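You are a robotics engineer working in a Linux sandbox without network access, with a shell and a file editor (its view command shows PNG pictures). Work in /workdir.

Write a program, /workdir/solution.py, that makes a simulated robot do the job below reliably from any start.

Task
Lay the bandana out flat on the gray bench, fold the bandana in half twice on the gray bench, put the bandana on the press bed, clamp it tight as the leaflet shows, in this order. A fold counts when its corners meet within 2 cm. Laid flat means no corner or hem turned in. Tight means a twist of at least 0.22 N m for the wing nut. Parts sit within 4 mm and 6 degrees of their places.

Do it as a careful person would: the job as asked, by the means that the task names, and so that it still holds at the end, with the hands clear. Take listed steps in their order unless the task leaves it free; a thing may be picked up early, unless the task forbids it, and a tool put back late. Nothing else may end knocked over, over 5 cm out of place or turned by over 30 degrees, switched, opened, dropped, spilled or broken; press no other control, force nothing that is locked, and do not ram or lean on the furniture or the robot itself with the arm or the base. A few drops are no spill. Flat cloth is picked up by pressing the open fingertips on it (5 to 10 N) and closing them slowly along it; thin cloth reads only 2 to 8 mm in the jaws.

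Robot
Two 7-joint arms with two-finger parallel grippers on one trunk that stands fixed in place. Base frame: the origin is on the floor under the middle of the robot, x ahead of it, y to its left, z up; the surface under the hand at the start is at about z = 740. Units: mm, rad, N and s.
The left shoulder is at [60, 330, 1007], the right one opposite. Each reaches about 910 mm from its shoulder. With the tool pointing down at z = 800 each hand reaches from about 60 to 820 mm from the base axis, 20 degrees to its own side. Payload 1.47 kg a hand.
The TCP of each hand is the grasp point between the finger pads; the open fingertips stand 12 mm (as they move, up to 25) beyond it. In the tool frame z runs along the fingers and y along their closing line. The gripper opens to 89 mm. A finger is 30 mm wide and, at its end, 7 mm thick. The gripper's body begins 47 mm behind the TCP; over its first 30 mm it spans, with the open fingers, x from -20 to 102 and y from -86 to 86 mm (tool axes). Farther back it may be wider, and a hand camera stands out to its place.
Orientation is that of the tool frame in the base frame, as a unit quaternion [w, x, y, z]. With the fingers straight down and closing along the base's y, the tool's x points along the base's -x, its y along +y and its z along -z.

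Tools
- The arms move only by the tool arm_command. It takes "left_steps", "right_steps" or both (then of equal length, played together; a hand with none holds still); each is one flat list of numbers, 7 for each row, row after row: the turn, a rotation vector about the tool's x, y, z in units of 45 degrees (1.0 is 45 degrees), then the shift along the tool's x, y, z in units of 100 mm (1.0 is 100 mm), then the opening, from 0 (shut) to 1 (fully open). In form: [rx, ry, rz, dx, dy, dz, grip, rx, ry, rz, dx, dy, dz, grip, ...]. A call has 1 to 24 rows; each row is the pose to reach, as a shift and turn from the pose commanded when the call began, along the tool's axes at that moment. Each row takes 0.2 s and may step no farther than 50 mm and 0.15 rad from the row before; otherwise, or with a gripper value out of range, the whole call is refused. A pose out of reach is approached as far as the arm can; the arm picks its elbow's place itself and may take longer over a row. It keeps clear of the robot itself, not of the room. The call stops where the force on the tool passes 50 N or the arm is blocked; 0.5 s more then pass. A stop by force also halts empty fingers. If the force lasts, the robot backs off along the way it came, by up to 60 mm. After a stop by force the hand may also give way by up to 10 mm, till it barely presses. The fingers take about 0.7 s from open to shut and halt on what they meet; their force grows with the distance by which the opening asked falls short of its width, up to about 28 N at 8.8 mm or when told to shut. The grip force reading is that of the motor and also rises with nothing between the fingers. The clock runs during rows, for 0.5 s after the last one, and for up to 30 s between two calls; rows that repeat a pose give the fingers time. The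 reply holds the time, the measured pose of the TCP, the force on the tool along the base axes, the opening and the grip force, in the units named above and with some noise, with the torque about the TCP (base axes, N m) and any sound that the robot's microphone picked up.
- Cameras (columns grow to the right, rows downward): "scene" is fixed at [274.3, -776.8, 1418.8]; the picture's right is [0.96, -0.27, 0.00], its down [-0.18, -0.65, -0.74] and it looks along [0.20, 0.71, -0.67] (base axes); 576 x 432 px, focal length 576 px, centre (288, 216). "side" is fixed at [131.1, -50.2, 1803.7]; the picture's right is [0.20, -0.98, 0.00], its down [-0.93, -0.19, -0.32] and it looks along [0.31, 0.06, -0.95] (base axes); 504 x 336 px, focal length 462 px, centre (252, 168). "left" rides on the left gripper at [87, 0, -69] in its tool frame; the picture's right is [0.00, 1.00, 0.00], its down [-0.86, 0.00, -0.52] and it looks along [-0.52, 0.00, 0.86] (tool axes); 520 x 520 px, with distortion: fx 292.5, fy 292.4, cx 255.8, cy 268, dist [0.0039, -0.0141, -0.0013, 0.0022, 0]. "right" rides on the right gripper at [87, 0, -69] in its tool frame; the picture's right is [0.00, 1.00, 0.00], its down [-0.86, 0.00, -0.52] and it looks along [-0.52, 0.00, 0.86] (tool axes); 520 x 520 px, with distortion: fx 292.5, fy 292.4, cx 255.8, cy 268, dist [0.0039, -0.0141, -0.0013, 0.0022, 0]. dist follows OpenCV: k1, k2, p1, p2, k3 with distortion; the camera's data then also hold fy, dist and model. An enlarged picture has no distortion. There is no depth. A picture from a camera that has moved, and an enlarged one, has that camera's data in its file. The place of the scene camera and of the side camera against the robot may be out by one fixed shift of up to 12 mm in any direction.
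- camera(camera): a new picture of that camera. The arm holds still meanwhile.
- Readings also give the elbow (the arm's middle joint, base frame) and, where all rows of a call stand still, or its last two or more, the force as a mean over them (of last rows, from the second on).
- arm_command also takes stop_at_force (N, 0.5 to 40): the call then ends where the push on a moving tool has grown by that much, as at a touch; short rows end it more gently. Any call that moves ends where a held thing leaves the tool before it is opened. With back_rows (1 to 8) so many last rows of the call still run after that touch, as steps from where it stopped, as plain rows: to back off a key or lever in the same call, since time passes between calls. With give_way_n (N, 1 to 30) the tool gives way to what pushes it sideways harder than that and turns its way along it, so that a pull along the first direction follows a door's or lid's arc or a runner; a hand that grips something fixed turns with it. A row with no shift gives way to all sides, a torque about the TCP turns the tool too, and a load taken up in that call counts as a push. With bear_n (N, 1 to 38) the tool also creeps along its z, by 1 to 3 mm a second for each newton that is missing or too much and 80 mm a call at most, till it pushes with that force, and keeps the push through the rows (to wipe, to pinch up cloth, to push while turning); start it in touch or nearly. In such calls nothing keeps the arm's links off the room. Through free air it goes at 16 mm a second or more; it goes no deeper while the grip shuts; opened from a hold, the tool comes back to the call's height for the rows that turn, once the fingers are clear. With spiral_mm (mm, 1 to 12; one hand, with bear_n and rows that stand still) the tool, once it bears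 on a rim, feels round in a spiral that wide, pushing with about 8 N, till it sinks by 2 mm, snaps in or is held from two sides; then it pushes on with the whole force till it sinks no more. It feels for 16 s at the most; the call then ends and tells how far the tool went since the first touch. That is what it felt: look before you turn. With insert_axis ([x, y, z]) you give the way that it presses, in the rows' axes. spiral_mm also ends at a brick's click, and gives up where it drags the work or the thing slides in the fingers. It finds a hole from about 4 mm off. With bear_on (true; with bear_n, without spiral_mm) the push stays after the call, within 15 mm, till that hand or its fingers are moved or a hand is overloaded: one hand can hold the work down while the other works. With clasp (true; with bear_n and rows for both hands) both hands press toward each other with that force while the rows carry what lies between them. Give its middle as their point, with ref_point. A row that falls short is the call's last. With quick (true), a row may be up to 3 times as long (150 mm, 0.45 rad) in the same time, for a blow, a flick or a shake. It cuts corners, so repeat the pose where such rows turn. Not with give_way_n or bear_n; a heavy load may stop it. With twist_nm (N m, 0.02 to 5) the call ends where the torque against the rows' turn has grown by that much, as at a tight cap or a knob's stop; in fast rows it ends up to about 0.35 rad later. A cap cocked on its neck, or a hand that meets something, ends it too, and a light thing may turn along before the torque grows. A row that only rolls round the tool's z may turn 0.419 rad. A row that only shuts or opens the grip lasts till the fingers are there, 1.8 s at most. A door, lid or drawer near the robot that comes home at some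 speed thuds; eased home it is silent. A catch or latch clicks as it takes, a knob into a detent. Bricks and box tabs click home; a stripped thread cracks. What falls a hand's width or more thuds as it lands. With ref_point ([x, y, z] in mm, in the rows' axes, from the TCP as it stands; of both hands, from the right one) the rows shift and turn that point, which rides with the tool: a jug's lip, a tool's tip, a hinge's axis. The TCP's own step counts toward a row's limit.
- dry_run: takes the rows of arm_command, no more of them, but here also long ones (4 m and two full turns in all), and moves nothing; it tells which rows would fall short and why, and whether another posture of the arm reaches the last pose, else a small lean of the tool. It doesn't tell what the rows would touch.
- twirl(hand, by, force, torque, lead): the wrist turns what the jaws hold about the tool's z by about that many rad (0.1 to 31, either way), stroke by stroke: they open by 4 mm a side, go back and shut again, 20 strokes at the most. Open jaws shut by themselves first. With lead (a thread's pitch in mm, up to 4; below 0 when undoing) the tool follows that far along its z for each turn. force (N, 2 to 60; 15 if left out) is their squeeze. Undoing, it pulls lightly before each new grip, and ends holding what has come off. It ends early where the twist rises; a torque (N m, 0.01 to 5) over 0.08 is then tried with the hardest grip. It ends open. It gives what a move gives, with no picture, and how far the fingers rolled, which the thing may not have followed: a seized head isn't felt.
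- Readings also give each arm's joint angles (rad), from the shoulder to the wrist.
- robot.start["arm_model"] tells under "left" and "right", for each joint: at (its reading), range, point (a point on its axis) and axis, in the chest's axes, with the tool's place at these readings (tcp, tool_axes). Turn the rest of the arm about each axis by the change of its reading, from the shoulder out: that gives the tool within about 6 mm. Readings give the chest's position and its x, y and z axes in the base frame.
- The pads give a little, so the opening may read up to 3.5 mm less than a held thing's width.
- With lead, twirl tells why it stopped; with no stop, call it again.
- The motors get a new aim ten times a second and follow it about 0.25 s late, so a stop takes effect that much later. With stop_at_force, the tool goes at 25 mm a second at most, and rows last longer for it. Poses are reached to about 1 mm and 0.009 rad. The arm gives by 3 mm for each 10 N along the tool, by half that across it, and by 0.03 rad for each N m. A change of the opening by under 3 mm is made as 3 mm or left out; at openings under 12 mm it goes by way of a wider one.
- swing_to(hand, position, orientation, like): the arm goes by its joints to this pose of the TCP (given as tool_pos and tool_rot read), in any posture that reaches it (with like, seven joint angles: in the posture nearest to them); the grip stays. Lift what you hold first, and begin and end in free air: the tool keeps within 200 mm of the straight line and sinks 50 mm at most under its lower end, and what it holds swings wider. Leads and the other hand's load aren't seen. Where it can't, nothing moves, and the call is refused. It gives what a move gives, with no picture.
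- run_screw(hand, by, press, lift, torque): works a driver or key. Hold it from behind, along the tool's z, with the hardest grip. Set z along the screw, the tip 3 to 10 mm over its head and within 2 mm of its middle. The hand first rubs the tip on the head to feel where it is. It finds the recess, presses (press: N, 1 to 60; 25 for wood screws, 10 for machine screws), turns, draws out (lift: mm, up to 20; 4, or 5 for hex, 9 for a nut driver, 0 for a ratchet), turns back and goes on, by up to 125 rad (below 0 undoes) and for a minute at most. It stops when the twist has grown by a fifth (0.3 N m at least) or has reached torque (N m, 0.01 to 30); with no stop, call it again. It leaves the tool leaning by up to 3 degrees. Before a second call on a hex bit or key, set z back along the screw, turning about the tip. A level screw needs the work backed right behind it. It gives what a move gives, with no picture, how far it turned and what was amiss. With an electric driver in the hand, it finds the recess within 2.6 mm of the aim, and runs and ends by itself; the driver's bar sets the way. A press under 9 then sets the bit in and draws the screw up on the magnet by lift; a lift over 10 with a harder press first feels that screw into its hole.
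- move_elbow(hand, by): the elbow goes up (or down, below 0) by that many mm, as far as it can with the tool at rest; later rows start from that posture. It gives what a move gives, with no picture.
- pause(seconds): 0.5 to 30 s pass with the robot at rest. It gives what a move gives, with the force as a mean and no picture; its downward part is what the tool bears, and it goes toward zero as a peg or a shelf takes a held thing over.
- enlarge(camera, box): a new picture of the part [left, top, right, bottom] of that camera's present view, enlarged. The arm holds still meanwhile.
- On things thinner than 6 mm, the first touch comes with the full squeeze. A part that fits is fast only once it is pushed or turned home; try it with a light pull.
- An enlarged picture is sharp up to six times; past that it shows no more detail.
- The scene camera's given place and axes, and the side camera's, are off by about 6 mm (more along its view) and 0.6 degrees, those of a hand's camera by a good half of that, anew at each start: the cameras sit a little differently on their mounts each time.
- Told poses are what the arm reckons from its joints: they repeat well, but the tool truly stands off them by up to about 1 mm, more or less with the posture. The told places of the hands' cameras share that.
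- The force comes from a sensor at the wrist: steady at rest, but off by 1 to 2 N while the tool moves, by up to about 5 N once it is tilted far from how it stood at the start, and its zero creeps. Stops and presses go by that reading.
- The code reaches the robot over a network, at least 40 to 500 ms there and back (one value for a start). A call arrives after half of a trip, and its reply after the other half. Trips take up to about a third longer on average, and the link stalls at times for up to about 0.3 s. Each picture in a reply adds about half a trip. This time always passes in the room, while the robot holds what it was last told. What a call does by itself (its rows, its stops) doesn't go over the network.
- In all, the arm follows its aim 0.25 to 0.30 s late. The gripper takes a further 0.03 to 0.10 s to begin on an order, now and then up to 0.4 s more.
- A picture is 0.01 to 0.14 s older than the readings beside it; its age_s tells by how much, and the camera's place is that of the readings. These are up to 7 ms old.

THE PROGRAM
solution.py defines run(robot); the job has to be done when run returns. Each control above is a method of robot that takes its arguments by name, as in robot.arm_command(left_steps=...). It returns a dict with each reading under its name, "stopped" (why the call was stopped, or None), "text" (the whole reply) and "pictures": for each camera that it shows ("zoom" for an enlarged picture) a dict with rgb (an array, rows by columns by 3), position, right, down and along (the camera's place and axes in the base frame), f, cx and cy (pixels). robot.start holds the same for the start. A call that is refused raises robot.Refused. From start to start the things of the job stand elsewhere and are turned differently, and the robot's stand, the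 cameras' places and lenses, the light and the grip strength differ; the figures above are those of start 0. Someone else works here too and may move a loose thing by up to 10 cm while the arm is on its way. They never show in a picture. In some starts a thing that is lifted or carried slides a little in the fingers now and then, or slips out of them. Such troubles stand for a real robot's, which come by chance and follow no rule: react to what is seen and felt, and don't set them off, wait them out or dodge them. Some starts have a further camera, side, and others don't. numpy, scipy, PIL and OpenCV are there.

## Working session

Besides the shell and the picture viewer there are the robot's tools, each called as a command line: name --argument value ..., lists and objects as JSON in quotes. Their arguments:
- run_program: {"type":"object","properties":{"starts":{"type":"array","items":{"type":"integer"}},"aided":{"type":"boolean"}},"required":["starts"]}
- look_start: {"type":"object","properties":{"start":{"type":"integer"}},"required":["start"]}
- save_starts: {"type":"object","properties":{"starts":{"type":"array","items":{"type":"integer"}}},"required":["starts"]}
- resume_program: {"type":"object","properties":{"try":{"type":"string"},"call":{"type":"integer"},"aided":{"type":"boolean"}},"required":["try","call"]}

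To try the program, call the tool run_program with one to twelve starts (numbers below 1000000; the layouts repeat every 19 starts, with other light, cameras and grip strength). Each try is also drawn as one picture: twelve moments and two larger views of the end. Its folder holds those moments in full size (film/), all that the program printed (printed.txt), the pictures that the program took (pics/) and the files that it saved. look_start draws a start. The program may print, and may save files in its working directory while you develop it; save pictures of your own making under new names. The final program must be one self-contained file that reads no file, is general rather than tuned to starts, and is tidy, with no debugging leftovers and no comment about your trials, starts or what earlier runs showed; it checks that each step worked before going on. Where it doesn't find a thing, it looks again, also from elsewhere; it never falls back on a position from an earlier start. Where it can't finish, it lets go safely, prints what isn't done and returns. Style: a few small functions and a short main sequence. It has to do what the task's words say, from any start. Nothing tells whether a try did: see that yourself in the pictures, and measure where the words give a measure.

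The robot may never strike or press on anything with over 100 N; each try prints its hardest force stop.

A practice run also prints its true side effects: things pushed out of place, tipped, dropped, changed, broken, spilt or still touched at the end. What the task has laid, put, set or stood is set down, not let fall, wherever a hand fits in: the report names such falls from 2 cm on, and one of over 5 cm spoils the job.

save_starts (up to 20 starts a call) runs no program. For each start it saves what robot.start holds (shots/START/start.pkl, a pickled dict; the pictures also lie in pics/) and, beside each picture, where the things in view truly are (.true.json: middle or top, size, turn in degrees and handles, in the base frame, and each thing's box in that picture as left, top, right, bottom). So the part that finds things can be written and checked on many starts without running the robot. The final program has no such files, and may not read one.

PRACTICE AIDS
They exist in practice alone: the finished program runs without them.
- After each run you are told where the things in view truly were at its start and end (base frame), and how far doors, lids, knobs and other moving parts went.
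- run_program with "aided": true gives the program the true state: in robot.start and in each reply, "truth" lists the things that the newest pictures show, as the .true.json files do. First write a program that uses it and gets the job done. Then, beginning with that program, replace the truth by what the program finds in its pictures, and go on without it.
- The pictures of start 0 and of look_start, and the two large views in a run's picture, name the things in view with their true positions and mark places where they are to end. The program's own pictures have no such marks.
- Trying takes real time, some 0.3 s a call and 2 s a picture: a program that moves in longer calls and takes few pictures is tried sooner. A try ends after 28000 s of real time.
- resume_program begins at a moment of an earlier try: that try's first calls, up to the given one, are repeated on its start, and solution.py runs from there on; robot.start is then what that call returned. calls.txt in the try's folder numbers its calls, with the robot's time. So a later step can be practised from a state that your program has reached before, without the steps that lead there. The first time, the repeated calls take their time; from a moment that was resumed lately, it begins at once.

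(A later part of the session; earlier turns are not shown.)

```bash
cd /workdir && wc -l src/*.py e.py solution.py && cat e.py && cat mk.sh && cat src/a_base.py
```

```text
   338 src/a_base.py
   567 src/c_cloth.py
    66 src/d_see.py
   454 src/e_parts.py
    78 src/z_debug.py
     9 e.py
  1512 solution.py
  3024 total
CAP = 7000
def job(robot):
    arms = Arms(robot)
    shop = set_up(arms)
    persist(fold_bandana, Yard(arms, shop.goal(None)), tries=6)
    log('CLOTH DONE')
    build_press(shop)
    shop.hop('right', shop.rest('right'), 880)
    log('ALL DONE')
cd /workdir; cat src/*.py ${1:-e.py} > solution.py; python3 -m py_compile solution.py && date
import cv2
import numpy as np
from scipy.spatial.transform import Rotation

BENCH, BED, STUD_TOP = 740.0, 756.0, 825.0
CLOTH, STUDS_APART, PITCH = 330.0, 280.0, 1.25
TIP = 25.0                      # shut fingertips beyond the TCP
WIDE = 89.0
HANDS = ('left', 'right')
SIDE = {'left': 1, 'right': -1}
UP = np.array([0.0, 0.0, 1.0])
LENS = np.array([87.0, 0.0, -69.0 - TIP])


class Trouble(Exception):
    """A step did not work out."""


class Missing(Exception):
    """The job cannot go on."""


def persist(step, *args, tries=3):
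    """Runs a step, and again after a trouble."""
    for _ in range(tries):
        try:
            return step(*args)
        except Trouble as trouble:
            log('TROUBLE', trouble)
            reason = trouble
    raise Missing(reason)


# ---------------------------------------------------------------- geometry

def norm(v):
    return float(np.linalg.norm(v))


def unit(v):
    return np.asarray(v, float) / max(norm(v), 1e-9)


def heading(v):
    return float(np.degrees(np.arctan2(v[1], v[0])))


def way(deg):
    return np.array([np.cos(np.radians(deg)), np.sin(np.radians(deg))])


def nearest(angle, ref, period=180):
    return ref + (angle - ref + period / 2) % period - period / 2


def pose(xy, z, yaw, grip, tilt=0.0, roll=0.0):
    """Place of the shut fingertips. Yaw 0 has the camera toward the robot, tilt below 0 raises it."""
    return np.array([xy[0], xy[1], z, yaw, tilt, roll, grip], float)


def axes(p):
    return Rotation.from_euler('ZYX', [p[3], -p[4], p[5]], degrees=True).as_matrix() @ np.diag([-1.0, 1.0, -1.0])


def but(p, dz=0.0, **values):
    p = np.array(p, float)
    for name, value in values.items():
        p[{'xy': slice(0, 2), 'xyz': slice(0, 3), 'z': 2, 'yaw': 3, 'tilt': 4, 'roll': 5, 'grip': 6}[name]] = value
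    p[2] += dz
    return p


def view_pose(xy, height, yaw, grip=WIDE, tilt=-13.0):
    """The pose whose camera stands that high over a point of the bench."""
    p = pose(xy, BENCH + height, yaw, grip, tilt)
    p[:3] -= axes(p) @ LENS
    return p


def rise(opening):
    """How far open fingertips stand back from shut ones."""
    return float(np.interp(opening, [0, 24, 44, 60, 76, 89], [0, 0.5, 2.5, 5, 9, 13]))


# ---------------------------------------------------------------- the arms

class Chain:
    """Kinematics of one arm."""

    def __init__(self, model, chest):
        self.at, self.range = np.array(model['at']), np.array(model['range'])
        self.points, self.tcp = np.array(model['point']) + chest, np.array(model['tcp']) + chest
        self.axes = np.array([unit(a) for a in model['axis']])
        self.tool = Rotation.from_matrix(np.array(model['tool_axes']).T).as_matrix()
        self.tcp, self.shoulder = self.tcp + TIP * self.tool[:, 2], self.points[0]

    def forward(self, q):
        rot, shift, points, axs = np.eye(3), np.zeros(3), [], []
        for axis, point, angle in zip(self.axes, self.points, q - self.at):
            points.append(rot @ point + shift)
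            axs.append(rot @ axis)
            step = cv2.Rodrigues(axis * angle)[0]
            shift, rot = shift + rot @ (point - step @ point), rot @ step
        return rot @ self.tcp + shift, rot @ self.tool, np.array(points), np.array(axs)

    def posture(self, p):
        """Joint angles with the elbow up for a pose, or None."""
        goal, weight = axes(p), np.array([1, 1, 0.05, 1, 1, 1, 1])
        q = np.array([np.radians(heading(p[:3] - 250 * goal[:, 2] - self.points[0])) * self.axes[0][2], 0.3, 0, 2, 0, 0.85, 0])
        _, rot, _, axs = self.forward(q)
        q[6] = cv2.Rodrigues(goal @ rot.T)[0].ravel() @ axs[6]
        for _ in range(30):
            pos, rot, points, axs = self.forward(q)
            error = np.r_[(p[:3] - pos) / 300, cv2.Rodrigues(goal @ rot.T)[0].ravel()]
            if norm(error) < 2e-3:
                return q
            jac = np.vstack([np.cross(axs, pos - points).T / 300, axs.T]) * weight
            dq = weight * (jac.T @ np.linalg.solve(jac @ jac.T + 1e-3 * np.eye(6), error))
            q = q + dq * min(1, 0.5 / abs(dq).max())
            q[6] = nearest(q[6], 0, 2 * np.pi)
            q[:6] = np.clip(q[:6], self.range[:6, 0] + 0.05, self.range[:6, 1] - 0.05)
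        return None

    def stretch(self, p):
        """Distance from the shoulder to the wrist."""
        along = axes(p)[:, 2]
        arm = p[:3] - (247 + TIP) * along - self.shoulder
        return norm(arm - 76 * unit(arm - (arm @ along) * along))

    def leaning(self, p):
        """The pose, leant just enough to come within reach."""
        out = heading(p[:3] - self.shoulder) - p[3]
        sign = 1 if self.stretch(p) > 400 else -1
        for lean in range(0, 48, 2):
            leant = p + sign * lean * np.r_[0, 0, 0, 0, way(out), 0]
            if 158 < self.stretch(leant) < 632:
                break
        return leant

    def body(self, p):
        """Balls that cover the arm and the hand, as middles and radii."""
        q = self.posture(p)
        if q is None:
            raise Trouble('a pose is out of reach')
        points, rot = self.forward(q)[2], axes(p)
        links = [(points[3], points[4], 55), (points[4], points[6], 50), (points[6], p[:3] - 110 * rot[:, 2], 55),
                 (p[:3] - 110 * rot[:, 2], p[:3] - 20 * rot[:, 2], 35), (p[:3] - 130 * rot[:, 2], p[:3] + rot @ (LENS + [10, 0, -10]), 30)]
        return np.array([np.r_[a + (b - a) * k, radius] for a, b, radius in links for k in np.linspace(0, 1, 6)])


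class Arms:
    """Moves the hands through poses and keeps their readings."""

    def __init__(self, robot):
        self.robot = robot
        chest = np.array(robot.start['chest position'])
        self.chain = {h: Chain(robot.start['arm_model'][h], chest) for h in HANDS}
        self.at = {h: pose((0, 0), 0, 180 * SIDE[h], WIDE) for h in HANDS}
        self.rot, self.width, self.force, self.torque = {}, {}, {}, {}
        self.lens_shift = {h: np.zeros(3) for h in HANDS}
        self.take(robot.start)

    def take(self, reply):
        """Notes a reply. Rows count from the pose commanded, so a reading close to it corrects it only in part."""
        for h in HANDS:
            w, x, y, z = reply[h + '_tool_rot']
            rot = Rotation.from_quat([x, y, z, w]).as_matrix()
            yaw, pitch, roll = Rotation.from_matrix(rot @ np.diag([-1.0, 1.0, -1.0])).as_euler('ZYX', degrees=True)
            told = but(self.at[h], xyz=reply[h + '_tool_pos'] + TIP * rot[:, 2], yaw=nearest(yaw, self.at[h][3], 360), tilt=-pitch, roll=roll)
            close = abs(told - self.at[h]).max() < 1.6 and not reply.get('stopped')
            self.at[h] = but(told + 0.7 * close * (self.at[h] - told), z=told[2])
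            self.rot[h], self.width[h] = axes(self.at[h]), reply[h + '_width']
            self.force[h], self.torque[h] = np.array(reply[h + '_wrist_force']), np.array(reply[h + '_torque'])
        self.reply = reply
        return reply

    def row(self, h, p):
        turn = Rotation.from_matrix(self.rot[h].T @ axes(p)).as_rotvec() / (np.pi / 4)
        shift = self.rot[h].T @ (p[:3] - TIP * axes(p)[:, 2] - self.at[h][:3]) + [0, 0, TIP]
        return [*map(float, turn), *map(float, shift / 100), float(np.clip(p[6] / WIDE, 0, 1))]

    def divided(self, legs, step, turn):
        """Straight legs, each a dict of poses by hand, cut into rows."""
        now, rows = {h: self.at[h] for leg in legs for h in leg}, []
        for leg in legs:
            goal = {**now, **leg}
            count = int(np.ceil(max(1, *(max(norm((goal[h] - p)[:3]) / step, abs(goal[h] - p)[3:6].sum() / turn) for h, p in now.items()))))
            rows += [{h: but(p + (goal[h] - p) * i / count, grip=goal[h][6]) for h, p in now.items()} for i in range(1, count + 1)]
            now = goal
        return rows

    def play(self, rows, **options):
        """Runs rows; tells whether they all ran."""
        rows = self.divided(rows, *np.array([45.5, 8.0]) * (3 if 'quick' in options else 1))
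        while rows:
            count = next((i for i, row in enumerate(rows[:24]) if any(abs(p[3] - self.at[h][3]) > 165 for h, p in row.items())), 24)
            part, rows = rows[:count], rows[count:]
            steps = {h + '_steps': [v for row in part for v in self.row(h, row[h])] for h in part[0]}
            reply = self.robot.arm_command(**steps, **options)
            for h, p in part[-1].items():
                self.at[h] = p.copy()
            self.take(reply)
            if reply['stopped']:
                return False
            if 'bear_n' not in options and any(norm(self.at[h][:3] - p[:3]) > 25 or abs(self.at[h][3] - p[3]) > 12 for h, p in part[-1].items()):
                raise Trouble('a hand fell short of its goal')
        return True

    def travel(self, *legs, step=38.0, turn=6.5, **options):
        """Moves along straight legs, leaning the hands where they would not reach."""
        return self.play([{h: self.chain[h].leaning(p) for h, p in row.items()} for row in self.divided(legs, step, turn)], **options)

    def go(self, h, *poses, **options):
        return self.travel(*({h: p} for p in poses), **options)

    def touch(self, h, depth, force=3.0, step=2.0):
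        """Goes down till the hand, or what it holds, meets something; tells whether it did."""
        return not self.go(h, but(self.at[h], dz=-depth), step=step, stop_at_force=force)

    def grip(self, h, *openings):
        self.play([{h: but(self.at[h], grip=opening)} for opening in openings])

    def twist(self, h, stages, **options):
        """Runs stages of (degrees clockwise about the hand's own axis, degrees a row, sinking, opening); tells whether they all ran."""
        rows, angle, depth = [], 0.0, 0.0
        for degrees, step, sinking, opening in stages:
            count, depth = int(np.ceil(abs(degrees) / step)) or 1, depth + sinking
            rows += [[0, 0, (angle + degrees * k / count) / 45, 0, 0, depth / 100, opening / WIDE] for k in range(1, count + 1)]
            angle += degrees
        self.at[h] = but(self.at[h], yaw=self.at[h][3] - (min(r[2] for r in rows) + max(r[2] for r in rows)) * 22.5, grip=stages[-1][3])
        return not self.take(self.robot.arm_command(**{h + '_steps': [float(v) for row in rows for v in row]}, **options))['stopped']

    def swing(self, h, p):
        """Goes by the joints to a pose, in the posture with the elbow up."""
        x, y, z, w = map(float, Rotation.from_matrix(axes(p)).as_quat())
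        like = self.chain[h].posture(p)
        if like is None:
            raise Trouble('a pose is out of reach')
        try:
            reply = self.robot.swing_to(hand=h, position=list(map(float, p[:3] - TIP * axes(p)[:, 2])), orientation=[w, x, y, z], like=list(map(float, like)))
        except self.robot.Refused:
            return self.go(h, but(p, grip=self.at[h][6]))
        self.at[h] = but(p, grip=self.at[h][6])
        return not self.take(reply)['stopped']

    def straighten(self):
        """Rows let the elbows wander; this brings them back up where a hand stands high."""
        for h in HANDS:
            if self.at[h][2] > (890 if self.chain[h].stretch(self.at[h]) < 500 else 950) and abs(self.reply[h + '_joint angles'][2]) > 0.6:
                self.swing(h, self.at[h])

    def gap(self, poses):
        """Clearance between the two arms in these poses."""
        a, b = (self.chain[h].body(self.chain[h].leaning(poses.get(h, self.at[h]))) for h in HANDS)
        return (np.linalg.norm(a[:, None, :3] - b[None, :, :3], axis=2) - a[:, None, 3] - b[None, :, 3]).min()

    def yaw_range(self, h, xy):
        middle = heading(np.asarray(xy)[:2] - self.chain[h].points[0][:2]) + 180 * SIDE[h]
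        return middle - 160, middle + 160

    def picture(self, h, box=(0, 0, 520, 520)):
        picture = Picture(self.robot.enlarge(camera=h, box=[int(v) for v in box])['pictures']['zoom'])
        picture.place += self.rot[h] @ self.lens_shift[h]
        return picture

    def close_up(self, h, points, margin=6):
        """An enlarged picture that takes in these points."""
        seen = (np.asarray(points) - self.at[h][:3]) @ self.rot[h] - LENS
        pixels = 292 * np.c_[seen[:, 1], seen @ [-0.856, 0, -0.517]] / (seen @ [-0.517, 0, 0.856])[:, None] + [256, 268]
        half = np.clip(np.ptp(pixels, axis=0).max() / 2 + margin, 44, 260)
        middle = np.clip((pixels.min(0) + pixels.max(0)) / 2, half, 520 - half)
        return self.picture(h, np.r_[middle - half, middle + half])


# ---------------------------------------------------------------- pictures

class Picture:
    """A picture with its camera's place."""

    def __init__(self, data):
        self.rgb, self.place = data['rgb'], np.array(data['position'], float)
        self.rot = np.array([data['right'], data['down'], data['along']], float)
        self.lens = np.array([[data['f'], 0, data['cx'] - 0.5], [0, data['f'], data['cy'] - 0.5], [0, 0, 1]])

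    def pixel(self, points):
        seen = (np.asarray(points) - self.place) @ (self.lens @ self.rot).T
        return seen[..., :2] / seen[..., 2:]

    def ray(self, pixel):
        return unit(np.linalg.solve(self.lens @ self.rot, [pixel[0], pixel[1], 1.0]))

    def on_level(self, pixel, z):
        ray = self.ray(pixel)
        return (self.place + ray * (z - self.place[2]) / ray[2])[:2]


class Plan:
    """A picture redrawn to scale on a level plane; columns run along x, rows along y."""

    def __init__(self, picture, middle, half, z=BENCH, scale=1.0):
        self.picture, self.z, self.scale = picture, z, scale
        self.origin = np.asarray(middle, float)[:2] - half
        size = np.int32(np.ones(2) * half * 2 * scale)
        warp = picture.lens @ picture.rot @ np.c_[np.eye(3)[:, :2] / scale, np.r_[self.origin, z] - picture.place]
        flags = cv2.INTER_CUBIC | cv2.WARP_INVERSE_MAP
        self.rgb = cv2.warpPerspective(picture.rgb, warp, tuple(size), flags=flags).astype(np.float32)
        self.seen = cv2.warpPerspective(np.ones(picture.rgb.shape[:2], np.uint8), warp, tuple(size), flags=cv2.WARP_INVERSE_MAP) > 0
        smooth = cv2.GaussianBlur(self.rgb, (0, 0), 1.0) + 3
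        self.warmth, self.light = np.log(smooth[..., 0] / smooth[..., 2]), smooth.mean(axis=2)
        self.grid = self.xy(np.stack(np.meshgrid(np.arange(size[0]), np.arange(size[1])), axis=-1))

    def xy(self, pixels):
        return np.asarray(pixels, float) / self.scale + self.origin

    def index(self, xy):
        cols, rows = np.int32(np.round((np.asarray(xy)[..., :2] - self.origin) * self.scale)).T
        return np.clip(rows, 0, self.seen.shape[0] - 1), np.clip(cols, 0, self.seen.shape[1] - 1)

    def outlines(self, mask):
        found = cv2.findContours(mask.astype(np.uint8), cv2.RETR_EXTERNAL, cv2.CHAIN_APPROX_NONE)[0]
        return sorted((self.xy(c[:, 0]) for c in found), key=area, reverse=True)

    def fill(self, outline):
        return cv2.fillPoly(np.zeros(self.seen.shape, np.uint8), [np.int32(np.round((outline - self.origin) * self.scale))], 1) > 0


def area(outline):
    return cv2.contourArea(np.float32(outline))


def morph(mask, kind, size):
    return cv2.morphologyEx(mask.astype(np.uint8), kind, cv2.getStructuringElement(cv2.MORPH_ELLIPSE, (size, size))) > 0


def box_of(outline):
    """Middle, length, width and heading of the smallest box round an outline."""
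    middle, (a, b), angle = cv2.minAreaRect(np.float32(outline))
    return np.array(middle), max(a, b), min(a, b), angle if a >= b else angle + 90
```

```bash
cd /workdir && cat src/c_cloth.py | head -520
```

```text
# ---------------------------------------------------------------- seeing the cloth

def find_press(arms):
    """Looks for the blue bed; returns about where its two studs are."""
    for spot in ((480, -235), (440, -50), (400, -450)):
        arms.go('right', view_pose(spot, 490, -180))
        plan = Plan(arms.picture('right'), spot, 420, BED)
        lit = plan.seen & (plan.light > 0.3 * np.percentile(plan.light[plan.seen], 80))
        blue = morph(lit & (plan.warmth < np.median(plan.warmth[lit]) - 0.25), cv2.MORPH_OPEN, 5)
        for outline in plan.outlines(blue) + plan.outlines(morph(blue, cv2.MORPH_CLOSE, 45)):
            middle, length, width, angle = box_of(outline)
            if abs(length - 320) < 25 and abs(width - 230) < 25:
                return [middle + s * STUDS_APART / 2 * way(nearest(angle, 0)) for s in (-1, 1)]
    raise Trouble('the press is not to be seen')


def cloth_mask(plan, region, bench):
    """What is warmer and lighter than the bare bench in a region, or glares."""
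    bare = region & plan.seen & (plan.rgb[..., 0] < 240) & (abs(plan.warmth - bench) < 0.05)
    lighter = np.log(plan.light / np.median(plan.light[bare]))
    warm = (plan.warmth - np.median(plan.warmth[bare]) + 0.17 * np.maximum(lighter, -0.2) > 0.062) & (lighter > -0.6)
    return morph(plan.seen & (warm | (plan.rgb[..., 0] > 248)), cv2.MORPH_OPEN, 3)


def patch_of(plan, mask, region):
    """The outline of the large patch that has most of itself in a region."""
    large = [o for o in plan.outlines(mask) if area(o) > 4000 and (plan.fill(o) & region).any()]
    if not large:
        raise Trouble('the bandana is not to be seen')
    return max(large, key=lambda o: (plan.fill(o) & region).sum())


class Yard:
    """The free part of the bench beside the press, where the cloth is worked."""

    def __init__(self, arms, press):
        self.arms, self.press = arms, press
        self.middle = np.array([np.clip(press[0] - 15, 430, 510), press[1] + 310])
        self.taken, self.held = None, [press]

    def rest(self, h):
        return pose(self.middle + [-40, 310 * SIDE[h]], 960, 270 * SIDE[h], WIDE)

    def has_room(self, h, p):
        """Whether the hand reaches a pose upright and keeps off the press's studs."""
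        studs = (np.array([[x, 0, 0] for x in (-140, 140)]) + np.r_[self.press - p[:2], 0]) @ axes(p)
        return abs(self.arms.chain[h].leaning(p)[4:6]).max() < 7 and not ((abs(studs[:, 0] - 42) < 82) & (abs(studs[:, 1]) < 85)).any()

    def survey(self, plan, others, light):
        """Notes what else is cloth-coloured, and how far the free bench goes toward the robot and away from it."""
        self.taken = morph(morph(others, cv2.MORPH_CLOSE, 15), cv2.MORPH_DILATE, 9)
        strip, x = abs(plan.grid[:, 0, 1] - self.middle[1]) < 170, plan.grid[0, :, 0]
        free = ((plan.light[strip] > 0.5 * light).mean(axis=0) > 0.5) & (self.taken[strip].sum(axis=0) < 10)
        self.edge = max(x[~free & (x < self.middle[0] - 150)], default=x[0])
        self.near = max(self.edge + 10, 240)
        self.far = min([*x[~free & (x > self.middle[0] + 150)] - 4, self.near + 440, 700])
        log('free', self.edge, self.near, self.far, self.press)

    def look(self):
        """The cloth as the left camera sees it from above; failing that, from farther left or right."""
        for aside in (0, -120, 120):
            self.arms.travel({'left': view_pose(self.middle + [0, aside], 520, 180), 'right': self.rest('right')})
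            self.arms.straighten()
            try:
                return self.outline(Plan(self.arms.picture('left'), self.middle, 320))
            except Trouble as trouble:
                reason = trouble
        raise Missing(reason)

    def outline(self, plan):
        inner = (abs(plan.grid - self.middle) < 185).all(axis=2) & plan.seen
        if self.taken is None:
            self.bench = np.percentile(plan.warmth[inner & (plan.rgb[..., 0] < 240)], 20)
            mask = cloth_mask(plan, inner, self.bench)
            self.survey(plan, mask & ~plan.fill(patch_of(plan, mask, inner)), np.median(plan.light[inner]))
        free = ~self.taken & (plan.grid[..., 0] > self.edge + 5) & (abs(plan.grid - self.middle) < [260, 200]).all(axis=2)
        rough = patch_of(plan, cloth_mask(plan, free, self.bench) & ~self.taken, inner)
        near = morph(plan.fill(rough), cv2.MORPH_DILATE, 13) & ~self.taken
        plan = Plan(self.arms.close_up('left', np.c_[rough, np.full(len(rough), BENCH)], 14), self.middle, 320)
        self.plan = plan  # DEBUG
        return Sheet(patch_of(plan, cloth_mask(plan, free & ~near, self.bench) & near, inner))

    def look_at_bed(self):
        middle = self.press + [-20, 100]
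        self.arms.go('right', view_pose(middle, 450, -180))
        plan = Plan(self.arms.picture('right', (40, 0, 480, 440)), middle, 250, BED + 3)
        x, y = np.moveaxis(plan.grid - self.press, 2, 0)
        bench = plan.seen & (abs(x) < 170) & (y > 150)
        self.plan = plan  # DEBUG
        return Sheet(patch_of(plan, cloth_mask(plan, bench, np.percentile(plan.warmth[bench], 20)) & (x > -212) & (x < 175), y < 340))

    def floor(self, xy):
        return BED if xy[1] < self.press[1] + 120 else BENCH


def even(outline):
    """An outline smoothed, anticlockwise, with a point every millimetre."""
    if cv2.contourArea(np.float32(outline), True) < 0:
        outline = outline[::-1]
    ring = np.mean([np.roll(outline, k, axis=0) for k in range(-2, 3)], axis=0)
    ring = np.vstack([ring, ring[:1]])
    run = np.r_[0, np.cumsum(np.linalg.norm(np.diff(ring, axis=0), axis=1))]
    return np.stack([np.interp(np.arange(0, run[-1]), run, ring[:, k]) for k in (0, 1)], axis=1)


class Corner:
    """A pointed place of an outline, rated by how much it looks like one of the cloth's own corners."""

    def __init__(self, outline, i):
        arms = [outline[(i + s * np.arange(len(outline) // 2)) % len(outline)] for s in (1, -1)]
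        self.edges = [unit(a[18:26].mean(0) - a[4:10].mean(0)) for a in arms]
        bases = [a[4:26].mean(0) for a in arms]
        self.angle = np.degrees(np.arccos(np.clip(self.edges[0] @ self.edges[1], -1, 1)))
        self.inward = unit(self.edges[0] + self.edges[1])
        self.xy, self.index = outline[i], i
        try:
            tip = bases[0] + self.edges[0] * np.linalg.solve(np.c_[self.edges[0], -self.edges[1]], bases[1] - bases[0])[0]
        except np.linalg.LinAlgError:
            tip = self.xy - 50 * self.inward
        self.blunt = norm(tip - self.xy) * np.sin(np.radians(self.angle / 2))
        self.straight = [straight_length(a) for a in arms]
        square = fade(abs(self.angle - 90), 7, 25) * fade(self.blunt, 2, 6) * (1 - 0.7 * fade(min(self.straight), 25, 80))
        self.score = max(square, 0.5 * fade(self.angle, 65, 100))


def fade(value, full, none):
    return float(np.clip((none - value) / (none - full), 0, 1))


def straight_length(points):
    for n in range(15, len(points), 5):
        part = points[4:n] - points[4]
        along = unit(part[-1])
        if abs(part @ [along[1], -along[0]]).max() > 1.5 + 0.025 * n:
            return n - 5
    return len(points)


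class Sheet:
    """An outline taken as a rectangle: where its straight edges would meet, and how far it stays behind them."""

    def __init__(self, outline):
        self.outline = outline = even(outline)
        self.middle, self.length, self.width, self.angle = box_of(outline)
        self.share = area(outline) / CLOTH ** 2
        along, across = way(self.angle) * self.length / 2, way(self.angle + 90) * self.width / 2
        box = self.middle + np.array([along + across, across - along, -along - across, along - across])
        self.corners = np.array([self.meeting(box[k], box[k - 1], box[k - 3]) for k in range(4)])
        self.tips = np.array([outline[np.linalg.norm(outline - c, axis=1).argmin()] for c in self.corners])
        self.short, self.flaws = np.linalg.norm(self.tips - self.corners, axis=1), square_misfit(self.tips)
        edges = list(zip(self.corners, np.roll(self.corners, -1, axis=0)))
        self.sides = np.array([norm(b - a) for a, b in edges])
        self.wave = max(np.linalg.norm(outline - a - (b - a) * k, axis=1).min() for a, b in edges for k in np.linspace(0.15, 0.85, 15))
        log('SHEET box %.0f %.0f area %.3f' % (self.length, self.width, self.share), 'short', self.short.round(), 'sides', self.sides.round(), 'flaws', self.flaws.round(), 'wave %.0f' % self.wave)

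    def meeting(self, tip, *others):
        frame = np.array([unit(other - tip) for other in others])
        local, lines = (self.outline - tip) @ frame.T, []
        for k in (0, 1):
            edge = local[(local[:, k] > 42) & (local[:, k] < 120) & (local[:, 1 - k] < 40)]
            lines.append(np.polyfit(edge[:, k], edge[:, 1 - k], 1) if len(edge) > 40 else np.zeros(2))
        return tip + np.linalg.lstsq([[-lines[0][0], 1], [1, -lines[1][0]]], [lines[0][1], lines[1][1]], rcond=None)[0] @ frame

    def is_flat(self):
        return self.sides.min() > CLOTH - 12 and self.short.max() < 8 and self.flaws.max() < 13 and self.wave < 13

    def is_quarter(self, size, slack):
        return self.length < size / 2 + slack and self.width > size / 2 - slack / 2 and self.short.max() < 6 + slack

    def flaw_at(self, xy):
        return self.flaws[np.linalg.norm(self.tips - xy, axis=1).argmin()] if self.share > 0.85 else 0.0

    def loose(self, held):
        """The two corners farthest from where the hands last held the cloth."""
        return sorted(range(4), key=lambda k: -min(norm(self.tips[k] - xy) for xy in held))[:2]

    def frame(self, direction):
        """The middles of the two edges that run this way, the left one first."""
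        along = way(nearest(self.angle, direction, 90))
        across = np.array([-along[1], along[0]])
        x, y = ((self.outline - self.middle) @ np.c_[along, across]).T
        ends, sides = x[abs(y) < 0.33 * np.ptp(y)], y[abs(x) < 35]
        middle = self.middle + along * (np.median(ends[ends > 0]) + np.median(ends[ends < 0])) / 2
        return middle + across * np.median(sides[sides > 0]), middle + across * np.median(sides[sides < 0])


def square_misfit(tips):
    """How far each of four points is from the corner of a full square that is fitted to the best three."""
    seen, model, fits = tips @ [1, 1j], (CLOTH + 3) / np.sqrt(2) * 1j ** np.arange(4), []
    for keep in ~np.eye(4, dtype=bool):
        a, b = model - model[keep].mean(), seen - seen[keep].mean()
        misfit = abs(a * np.exp(1j * np.angle(np.vdot(a[keep], b[keep]))) - b)
        fits.append((misfit[keep].sum(), misfit))
    return min(fits, key=lambda fit: fit[0])[1]


def corners_of(outline):
    ahead, back = np.roll(outline, -12, axis=0) - outline, outline - np.roll(outline, 12, axis=0)
    bend = np.degrees(np.arctan2(back[:, 0] * ahead[:, 1] - back[:, 1] * ahead[:, 0], (back * ahead).sum(1)))
    peak = np.max([np.roll(bend, k) for k in range(-12, 13)], axis=0)
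    return sorted((Corner(outline, i) for i in np.flatnonzero((bend == peak) & (bend > 42))), key=lambda c: -c.score)


# ---------------------------------------------------------------- handling the cloth

def yaws_along(arms, h, xy, direction):
    """The yaws along a direction that the wrist can take at a place."""
    low, high = arms.yaw_range(h, xy)
    return [y for y in nearest(direction, (low + high) / 2) + np.array([-180, 0, 180]) if low < y < high]


def pinch(arms, goals, centre, floor=BENCH):
    """Presses open fingertips on the cloth and shuts them along it; tells whether all these hands hold it."""
    arms.travel({h: but(p, z=floor + 110) for h, p in goals.items()}, {h: but(p, z=floor + 18) for h, p in goals.items()})
    for attempt in range(4):
        arms.travel({h: but(p, z=floor + 1) for h, p in goals.items()}, stop_at_force=8)
        arms.play([{h: but(arms.at[h], grip=p[6] * k) for h, p in goals.items()} for k in np.linspace(1, 0, 7)], bear_n=6 + attempt)
        log('PINCH', attempt, [(round(p[6]), arms.width[h], arms.at[h][4:6].round().tolist()) for h, p in goals.items()])
        goals = {h: but(p, xy=p[:2] + 6 * unit(centre - p[:2]), grip=min(p[6] + 8, 60)) for h, p in goals.items() if h not in holding(arms, goals)}
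        if not goals:
            return True
        arms.travel({h: but(arms.at[h], dz=15) for h in goals}, *3 * [{h: but(p, z=arms.at[h][2] + 15) for h, p in goals.items()}])
    return False


def holding(arms, hands):
    return [h for h in hands if arms.width[h] > 0.9]


def let_go(arms, hands, grip=30.0):
    opened = {h: but(arms.at[h], grip=grip) for h in hands}
    arms.travel(opened, opened, opened, {h: but(p, z=max(p[2], BENCH + 130)) for h, p in opened.items()})


def shake(arms, poses):
    arms.travel(*({h: but(p, xy=p[:2] + [dx, 0], dz=dz) for h, p in poses.items()} for dx, dz in ((45, 15), (-45, 0), (45, 15), (-45, 0), (0, 0))),
                step=130, turn=15, quick=True)


def trail(yard, h):
    """Hangs the cloth from the hand that holds it and lays it out lengthwise."""
    arms, mirror, yaw = yard.arms, np.array([1, SIDE[h]]), 135 * SIDE[h]
    start, end = yard.middle + mirror * [-140, 140], yard.middle + mirror * [135, -125]
    top = pose(start + mirror * [25, -25], BENCH + 440, yaw, 0)
    arms.go(h, but(arms.at[h], dz=60 if yard.floor(arms.at[h]) == BENCH else 330), top, step=45)
    shake(arms, {h: top})
    arms.go(h, top, but(top, xy=start, dz=-10), pose(start + mirror * [45, -45], BENCH + 365, yaw, 0), pose(end, BENCH + 8, yaw, 0), step=35)
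    let_go(arms, [h])


def drag_out(yard, sheet):
    """Draws a heap out by a point that sticks out of it."""
    arms = yard.arms
    for c in sorted(corners_of(sheet.outline), key=lambda c: -norm(c.xy - sheet.middle) - 20 * c.score):
        xy = c.xy + 24 * c.inward
        grips = [pose(xy, BENCH, y, 44) for y in yaws_along(arms, 'left', xy, heading(c.inward))]
        for grip in sorted(grips, key=lambda p: abs(p[3] - 200)):
            if yard.has_room('left', grip):
                return trail(yard, 'left') if pinch(arms, {'left': grip}, sheet.middle) else let_go(arms, ['left'])
    gather(yard, 'left', sheet)


def gather(yard, h, sheet):
    """Takes the cloth by its middle, wherever it lies, and brings it to the free bench."""
    xy = sheet.outline.mean(0)
    if pinch(yard.arms, {h: pose(xy, BENCH, 90 * SIDE[h], 60)}, xy + [1, 0], yard.floor(xy)):
        return trail(yard, h)
    let_go(yard.arms, [h])


def side_by_side(middle, span, direction, z, yaws):
    return {h: pose(middle + SIDE[h] * span / 2 * way(direction), z, yaws[h], 0) for h in HANDS}


def leads_away(places, centre):
    """Whether cloth held at a left and a right place keeps its face up when it is drawn away from the robot."""
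    return (np.mean(places, axis=0) - centre) @ way(heading(places[0] - places[1]) - 90) > -15


def grips_for(yard, places, ridges, centre, opening=44):
    """Poses for pinching two places at once, with the most room between the arms; None if there is too little."""
    arms, options = yard.arms, []
    for order in ((0, 1), (1, 0)):
        direction = nearest(heading(places[order[0]] - places[order[1]]), 90, 360)
        if not -25 < direction < 205:
            continue
        choices = [[pose(places[k], BENCH, y, opening) for y in yaws_along(arms, h, places[k], ridges[k])
                    if abs(y - direction + 90 - 180 * SIDE[h]) < 160] for h, k in zip(HANDS, order)]
        for left, right in ((a, b) for a in choices[0] for b in choices[1]):
            if yard.has_room('left', left) and yard.has_room('right', right):
                grips = {'left': left, 'right': right}
                outward = (way(right[3]) - way(left[3])) @ unit(left[:2] - right[:2])
                lean = sum(abs(arms.chain[h].leaning(p)[4:6]) @ [3, 20] for h, p in grips.items())
                gap = arms.gap(grips)
                options.append((min(gap, 60) + 10 * outward - lean + 30 * leads_away([left[:2], right[:2]], centre), gap, grips))
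    options = [o for o in options if o[1] > 5]
    return max(options, key=lambda o: o[0])[2] if options else None


def spread(yard, grips, centre, over=False):
    """Pinches two places, pulls the cloth taut between them and lays it down, on its other face if it is to go over."""
    arms = yard.arms
    if not pinch(arms, grips, centre):
        return let_go(arms, HANDS)
    line = grips['left'][:2] - grips['right'][:2]
    middle, span, direction = (grips['left'][:2] + grips['right'][:2]) / 2, norm(line), nearest(heading(line), 90, 360)
    ahead = np.array([1 if leads_away([grips[h][:2] for h in HANDS], centre) != over else -1, 0])
    yaws = {h: SIDE[h] * min([90, 270], key=lambda y: abs(SIDE[h] * y - 90 - grips[h][3] + direction)) for h in HANDS}
    hang, high = yard.middle - 60 * ahead, BENCH + 365
    legs = [side_by_side(middle + (hang - middle) * k, span - 15, direction + (90 - direction) * k, BENCH + 60 + (high - BENCH - 60) * k,
                         {h: grips[h][3] + (yaws[h] - grips[h][3]) * k for h in HANDS}) for k in (0, 0.33, 0.67, 1)]
    log('gaps', [round(arms.gap(l)) for l in legs], yaws, ahead)
    arms.travel(*legs)
    arms.travel(side_by_side(hang, 430, 90, high, yaws), stop_at_force=1.5)
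    span = norm(arms.at['left'][:2] - arms.at['right'][:2]) - 4
    log('span', span)
    shake(arms, side_by_side(hang, span - 8, 90, high, yaws))
    held = holding(arms, HANDS)
    if len(held) < 2:
        arms.travel({h: yard.rest(h) for h in HANDS if h not in held})
        return held and trail(yard, held[0])
    lay_down(yard, span, yaws, ahead[0], over)


def lay_down(yard, span, yaws, sign, over):
    """Draws the hanging cloth out over the bench, away from the robot or toward it, and smooths the pinches out."""
    arms, skew = yard.arms, np.degrees(np.arccos(min(1, 340 / span)))
    first = max(yard.edge - 50, 205) if sign > 0 else yard.far
    length = abs((yard.far if sign > 0 else yard.near) - first) - 32 - span / 2 * np.sin(np.radians(skew)) - 30 * over

    def at(x, z, grip=0.0, lean=0.0):
        poses = side_by_side(np.array([first + sign * x, yard.middle[1]]), span, 90 - skew * np.clip(x / length * 1.3 - 0.3, 0, 1), BENCH + z, yaws)
        return {h: but(p, grip=grip, roll=lean * sign * way(p[3] + 90)[0]) for h, p in poses.items()}
    high = min(330, length + 20) - 50 * over
    arms.travel(at(0, high), at(0, high - 15), at(0, high - 30), at(20, high - 70), at(high - 110, 65), at(length - 27, 22, 0, 28), at(length - 45, 4, 0, 28), at(length - 45, 3), step=28)
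    if over:
        let_go(arms, HANDS)
    else:
        z = np.mean([arms.at[h][2] for h in HANDS]) - BENCH
        arms.play([at(length - 45 + 45 * k, z, 50 * k) for k in np.linspace(0, 1, 7)], bear_n=3)
        arms.travel({h: but(arms.at[h], dz=130) for h in HANDS})
    yard.held = [arms.at[h][:2] for h in HANDS]
    log('LAID', over, sign, round(span))


def stroke(yard, h, place, inward, yaw, openings, slope, force):
    """Rests the inner fingertip on the cloth and moves the outer one, which a slope over 0 puts lower, to it or away from it."""
    def at(opening, z):
        z -= rise(opening) + opening / 2 * np.sin(np.radians(slope))
        return pose(place - inward * max(opening, 8) / 2, z, yaw, opening, 0, slope * np.sign(inward @ way(yaw + 90)))
    arms, floor = yard.arms, yard.floor(place)
    if arms.at[h][2] > BED + 40:
        arms.go(h, at(openings[0], floor + 110), at(openings[0], floor + 22))
    arms.go(h, at(openings[0], floor - 6), step=2.5, stop_at_force=3)
    z = arms.at[h][2] - at(openings[0], 0)[2]
    arms.play([{h: at(opening, z)} for opening in (openings[0], *openings, openings[-1])], bear_n=force)
    log('STROKE', h, 'touch %.1f' % z, arms.at[h], arms.width[h], arms.force[h])


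def plough(yard, sheet, k):
    """Turns out a corner that is curled onto the cloth: one finger holds the cloth behind the flap, the other sweeps it over."""
    arms, depth = yard.arms, np.clip(2 * sheet.short[k] + 22, 55, 75)
    inward = unit(sum(unit(sheet.corners[k - s] - sheet.corners[k]) for s in (1, 3)))
    place = sheet.corners[k] + depth * inward
    for h in sorted(HANDS, key=lambda h: -SIDE[h] * (place[1] - yard.middle[1])):
        for yaw in sorted(yaws_along(arms, h, place, heading(inward) + 90), key=lambda y: abs(y - 180 * SIDE[h])):
            if yard.has_room(h, pose(place - 20 * inward, BENCH, yaw, 0)):
                other = HANDS[h == 'left']
                arms.travel({other: yard.rest(other)})
                stroke(yard, h, place, inward, yaw, np.linspace(0, 84, 12), -0.5, 4)
                return arms.go(h, but(arms.at[h], dz=130))
    log('NO ROOM TO PLOUGH')


def pairs_of(sheet, held):
    """Pairs of corners to lift the cloth by, each with how much the edge between them looks like a hem; the best first."""
    outline, corners, found = sheet.outline, corners_of(sheet.outline), []
    for a, b in ((a, b) for a in corners for b in corners if norm(a.xy - b.xy) > 215):
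        length, along = norm(b.xy - a.xy), unit(b.xy - a.xy)
        edge = outline[np.arange(a.index, a.index + (b.index - a.index) % len(outline)) % len(outline)]
        bulge = np.percentile(abs((edge - a.xy) @ [along[1], -along[0]]), 85)
        hem = fade(bulge, 3, 40) * fade(length, CLOTH + 12, CLOTH + 60) * (1 - 0.6 * fade(length, CLOTH - 80, CLOTH - 15))
        score = hem * (0.6 + a.score + b.score) + 0.2 * fade(abs(length - CLOTH), 30, 150) * (0.5 + a.score + b.score) + 0.1 * abs(along[1])
        score *= 0.25 + fade(max(sheet.flaw_at(c.xy) for c in (a, b)), 8, 24)
        apart = [min(norm(c.xy - xy) for xy in held) for c in (a, b)]
        found.append((score * (0.4 if max(apart) < 55 else 1.5 if min(apart) > 200 and sheet.share > 0.8 else 1), hem, a, b))
    return [pair[1:] for pair in sorted(found, key=lambda f: -f[0])]


def best_grips(yard, sheet, margin=28):
    """Poses for pinching the best pair of corners that is in reach, that far from their hem."""
    for hem, a, b in pairs_of(sheet, yard.held):
        along, places, ridges = unit(b.xy - a.xy), [], []
        for c, s in ((a, 1), (b, -1)):
            square = hem > 0.2 and c.angle > 70
            places.append(c.xy + (17 * s * along + margin * way(heading(along) + 90) if square else 24 * c.inward))
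            ridges.append(heading(along if square or c.angle > 100 else c.inward))
        grips = grips_for(yard, places, ridges, sheet.outline.mean(0))
        if grips:
            return grips


def turn_over(yard, sheet):
    """A corner that stays curled under can be reached only from the other face; the cloth is left with a wide flap."""
    grips = best_grips(yard, sheet, 100)
    show_cloth(yard, sheet.outline, (), grips)
    if grips:
        spread(yard, grips, sheet.outline.mean(0), over=True)
        sheet = yard.look()
        corner_log('over', yard.arms.robot); show_cloth(yard, sheet.outline)
        for k in sheet.loose(yard.held) * (sheet.share > 0.55):
            plough(yard, sheet, k)


def lay_flat(yard):
    """Spreads the cloth by ever better corners till its outline is a full square, and mends a corner that stays turned in."""
    shares, strikes = [], 0
    for _ in range(40):
        sheet = yard.look()
        corner_log('look', yard.arms.robot); log('FLAT', sheet.is_flat())
        if sheet.is_flat():
            return sheet
        shares.append(sheet.share)
        worst = sheet.flaws.argmax()
        strikes = strikes + 1 if sheet.share > 0.85 and sheet.flaws[worst] > 13 and worst in sheet.loose(yard.held) else 0
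        stuck = len(shares) > 3 and max(shares[-3:]) < min(max(shares[:-3]) + 0.02, 0.7)
        grips = best_grips(yard, sheet) if sheet.share > 0.24 and not stuck else None
        yard.how = 'S%d' % strikes; show_cloth(yard, sheet.outline, corners_of(sheet.outline), grips)
        if strikes == 1 and 8 < sheet.short[worst] < 30:
            plough(yard, sheet, worst)
        elif strikes % 3 == 0 < strikes:
            turn_over(yard, sheet)
        elif grips:
            spread(yard, grips, sheet.outline.mean(0))
        else:
            shares = []
            drag_out(yard, sheet)
    raise Trouble('the bandana does not lie flat')


def lay_folded(yard, span, direction, yaws, start, ahead, path):
    """Draws the doubled cloth, which hangs from both hands, out over the bench and lets go; the path holds way, height and lean."""
    def at(x, z, lean, grip=0.0):
        poses = side_by_side(start + x * ahead, span, direction, BENCH + z, yaws)
        return {h: but(p, grip=grip, roll=lean * np.sign(way(p[3] - 90) @ ahead)) for h, p in poses.items()}
    arms, (x, z, lean) = yard.arms, path[-1]
    arms.travel(at(120, path[0][1] + 10, 15), at(*path[0]), step=25)
    log('held', arms.width)
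    if len(holding(arms, HANDS)) < 2:
        raise Trouble('the bandana slipped out of a hand')
    arms.travel(*(at(*point) for point in path[1:]), at(*path[-1]), step=26)
    arms.travel(*3 * [at(x, z, lean, 24)], at(x + 25, 65, lean - 5, 24), at(x + 25, 130, 0, 24), step=28)
    yard.held = [p[:2] for p in at(x, z, 0).values()]
    return yard.look()


def fold_once(yard, flat):
    """Lifts the cloth by its middle line, so that the halves hang together, and lays it down with the fold toward the press."""
    arms, (near, far) = yard.arms, flat.frame(90)
    along = unit(far - near)
    grips = grips_for(yard, [near + 21 * along, far - 21 * along], 2 * [heading(along)], flat.middle, 48)
    show_cloth(yard, flat.outline, (), grips)
    if not grips or not pinch(arms, grips, flat.middle) or max(arms.width.values()) > 5:
        raise Trouble('the bandana cannot be lifted for the first fold')
    line = grips['left'][:2] - grips['right'][:2]
    direction = nearest(heading(line), 90, 360)
    square = 180 * round(direction / 180)
    arms.travel({h: but(arms.at[h], z=BENCH + 190, grip=0) for h in HANDS}, step=25)
    sheet = lay_folded(yard, norm(line), square, {h: grips[h][3] + square - direction for h in HANDS}, yard.middle + [0, 165], way(-90),
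                       [(0, 177, 25), (10, 162, 25), (100, 135, 25), (205, 50, 20), (248, 18, 15), (275, 9, 15)])
    corner_log('fold1', arms.robot); show_cloth(yard, sheet.outline)
    size = flat.sides.mean()
    if abs(sheet.length - size - 5) > 9.5 or abs(sheet.width - size / 2 - 4) > 6:
        raise Trouble('the first fold is not true')
    return sheet


def fold_again(yard, sheet, size):
    """The right hand lifts the middle of the fold, which raises a ridge of both layers between the left fingers; then as before."""
    arms, (hem, spine) = yard.arms, np.array(sheet.frame(0)) - [2, 0]
    out, tilt = unit(hem - spine), 20

    def guide(opening, inset):
        return pose(hem - out * inset, BENCH + 5 + tilt / 4 - rise(opening), nearest(heading(out), 270), opening, tilt)
    arms.travel({'left': but(guide(64, -60), dz=150)})
    if not pinch(arms, {'right': pose(spine + 16 * out, BENCH, nearest(heading(out), -270), 52)}, hem):
        raise Trouble('the bandana cannot be lifted for the second fold')
    arms.go('left', but(guide(64, 12), dz=60), guide(64, 12), step=20)
    low = but(arms.at['right'], grip=0)
    arms.play([{'left': guide(64 - 24 * k, 12 + 12 * k), 'right': but(low, dz=90 * k)} for k in np.linspace(0, 1, 12)])
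    inset = 24
    for lift in (105, 120, None):
        arms.play([{'left': guide(opening, inset)} for opening in (*np.linspace(40, 0, 6), 0)])
        log('RESULT', arms.width, arms.force['left'])
        if 2.3 < arms.width['left'] < 7:
            break
        if not lift:
            raise Trouble('the hems cannot be gripped for the second fold')
        inset += 10 * (arms.width['left'] < 7)
        arms.play([{'left': guide(40, inset - k), 'right': but(low, dz=lift - 1.5 * k)} for k in (10, 10, 10, 5, 0)])
    yaws, middle, span = {h: 270 * SIDE[h] for h in HANDS}, (hem + spine) / 2, norm(hem - spine) - 40
    arms.travel(side_by_side(middle, span, 90, BENCH + 110, yaws), side_by_side(middle, span, 90, BENCH + 160, yaws), step=25)
    arms.travel(side_by_side(middle, span + 40, 90, BENCH + 160, yaws), stop_at_force=1.5, step=3)
    log('SPAN', span, norm(arms.at['left'][:2] - arms.at['right'][:2]), arms.width)
    span = norm(arms.at['left'][:2] - arms.at['right'][:2]) - 3
    gap = min(yard.edge - 175, 55)
    sheet = lay_folded(yard, span, 90, yaws, np.array([yard.edge, yard.press[1] + 255]), way(0),
                       [(-gap, 168, 30), (-gap, 120, 30), (5 - gap, 62, 30), (-8, 30, 30), (40, 20, 35), (150, 14, 35), (175, 10, 35)])
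    corner_log('fold2', arms.robot); show_cloth(yard, sheet.outline)
    if not sheet.is_quarter(size, 13.5):
        raise Trouble('the second fold is not true')
    return sheet


def tow(yard, sheet):
    """Takes the closed corner, where all four layers join, and tows the cloth to the middle of the bed."""
    arms, inward = yard.arms, way(nearest(sheet.angle + 45, 120, 90))
    nose = sheet.middle + inward * ((sheet.outline - sheet.middle) @ inward).min()
```

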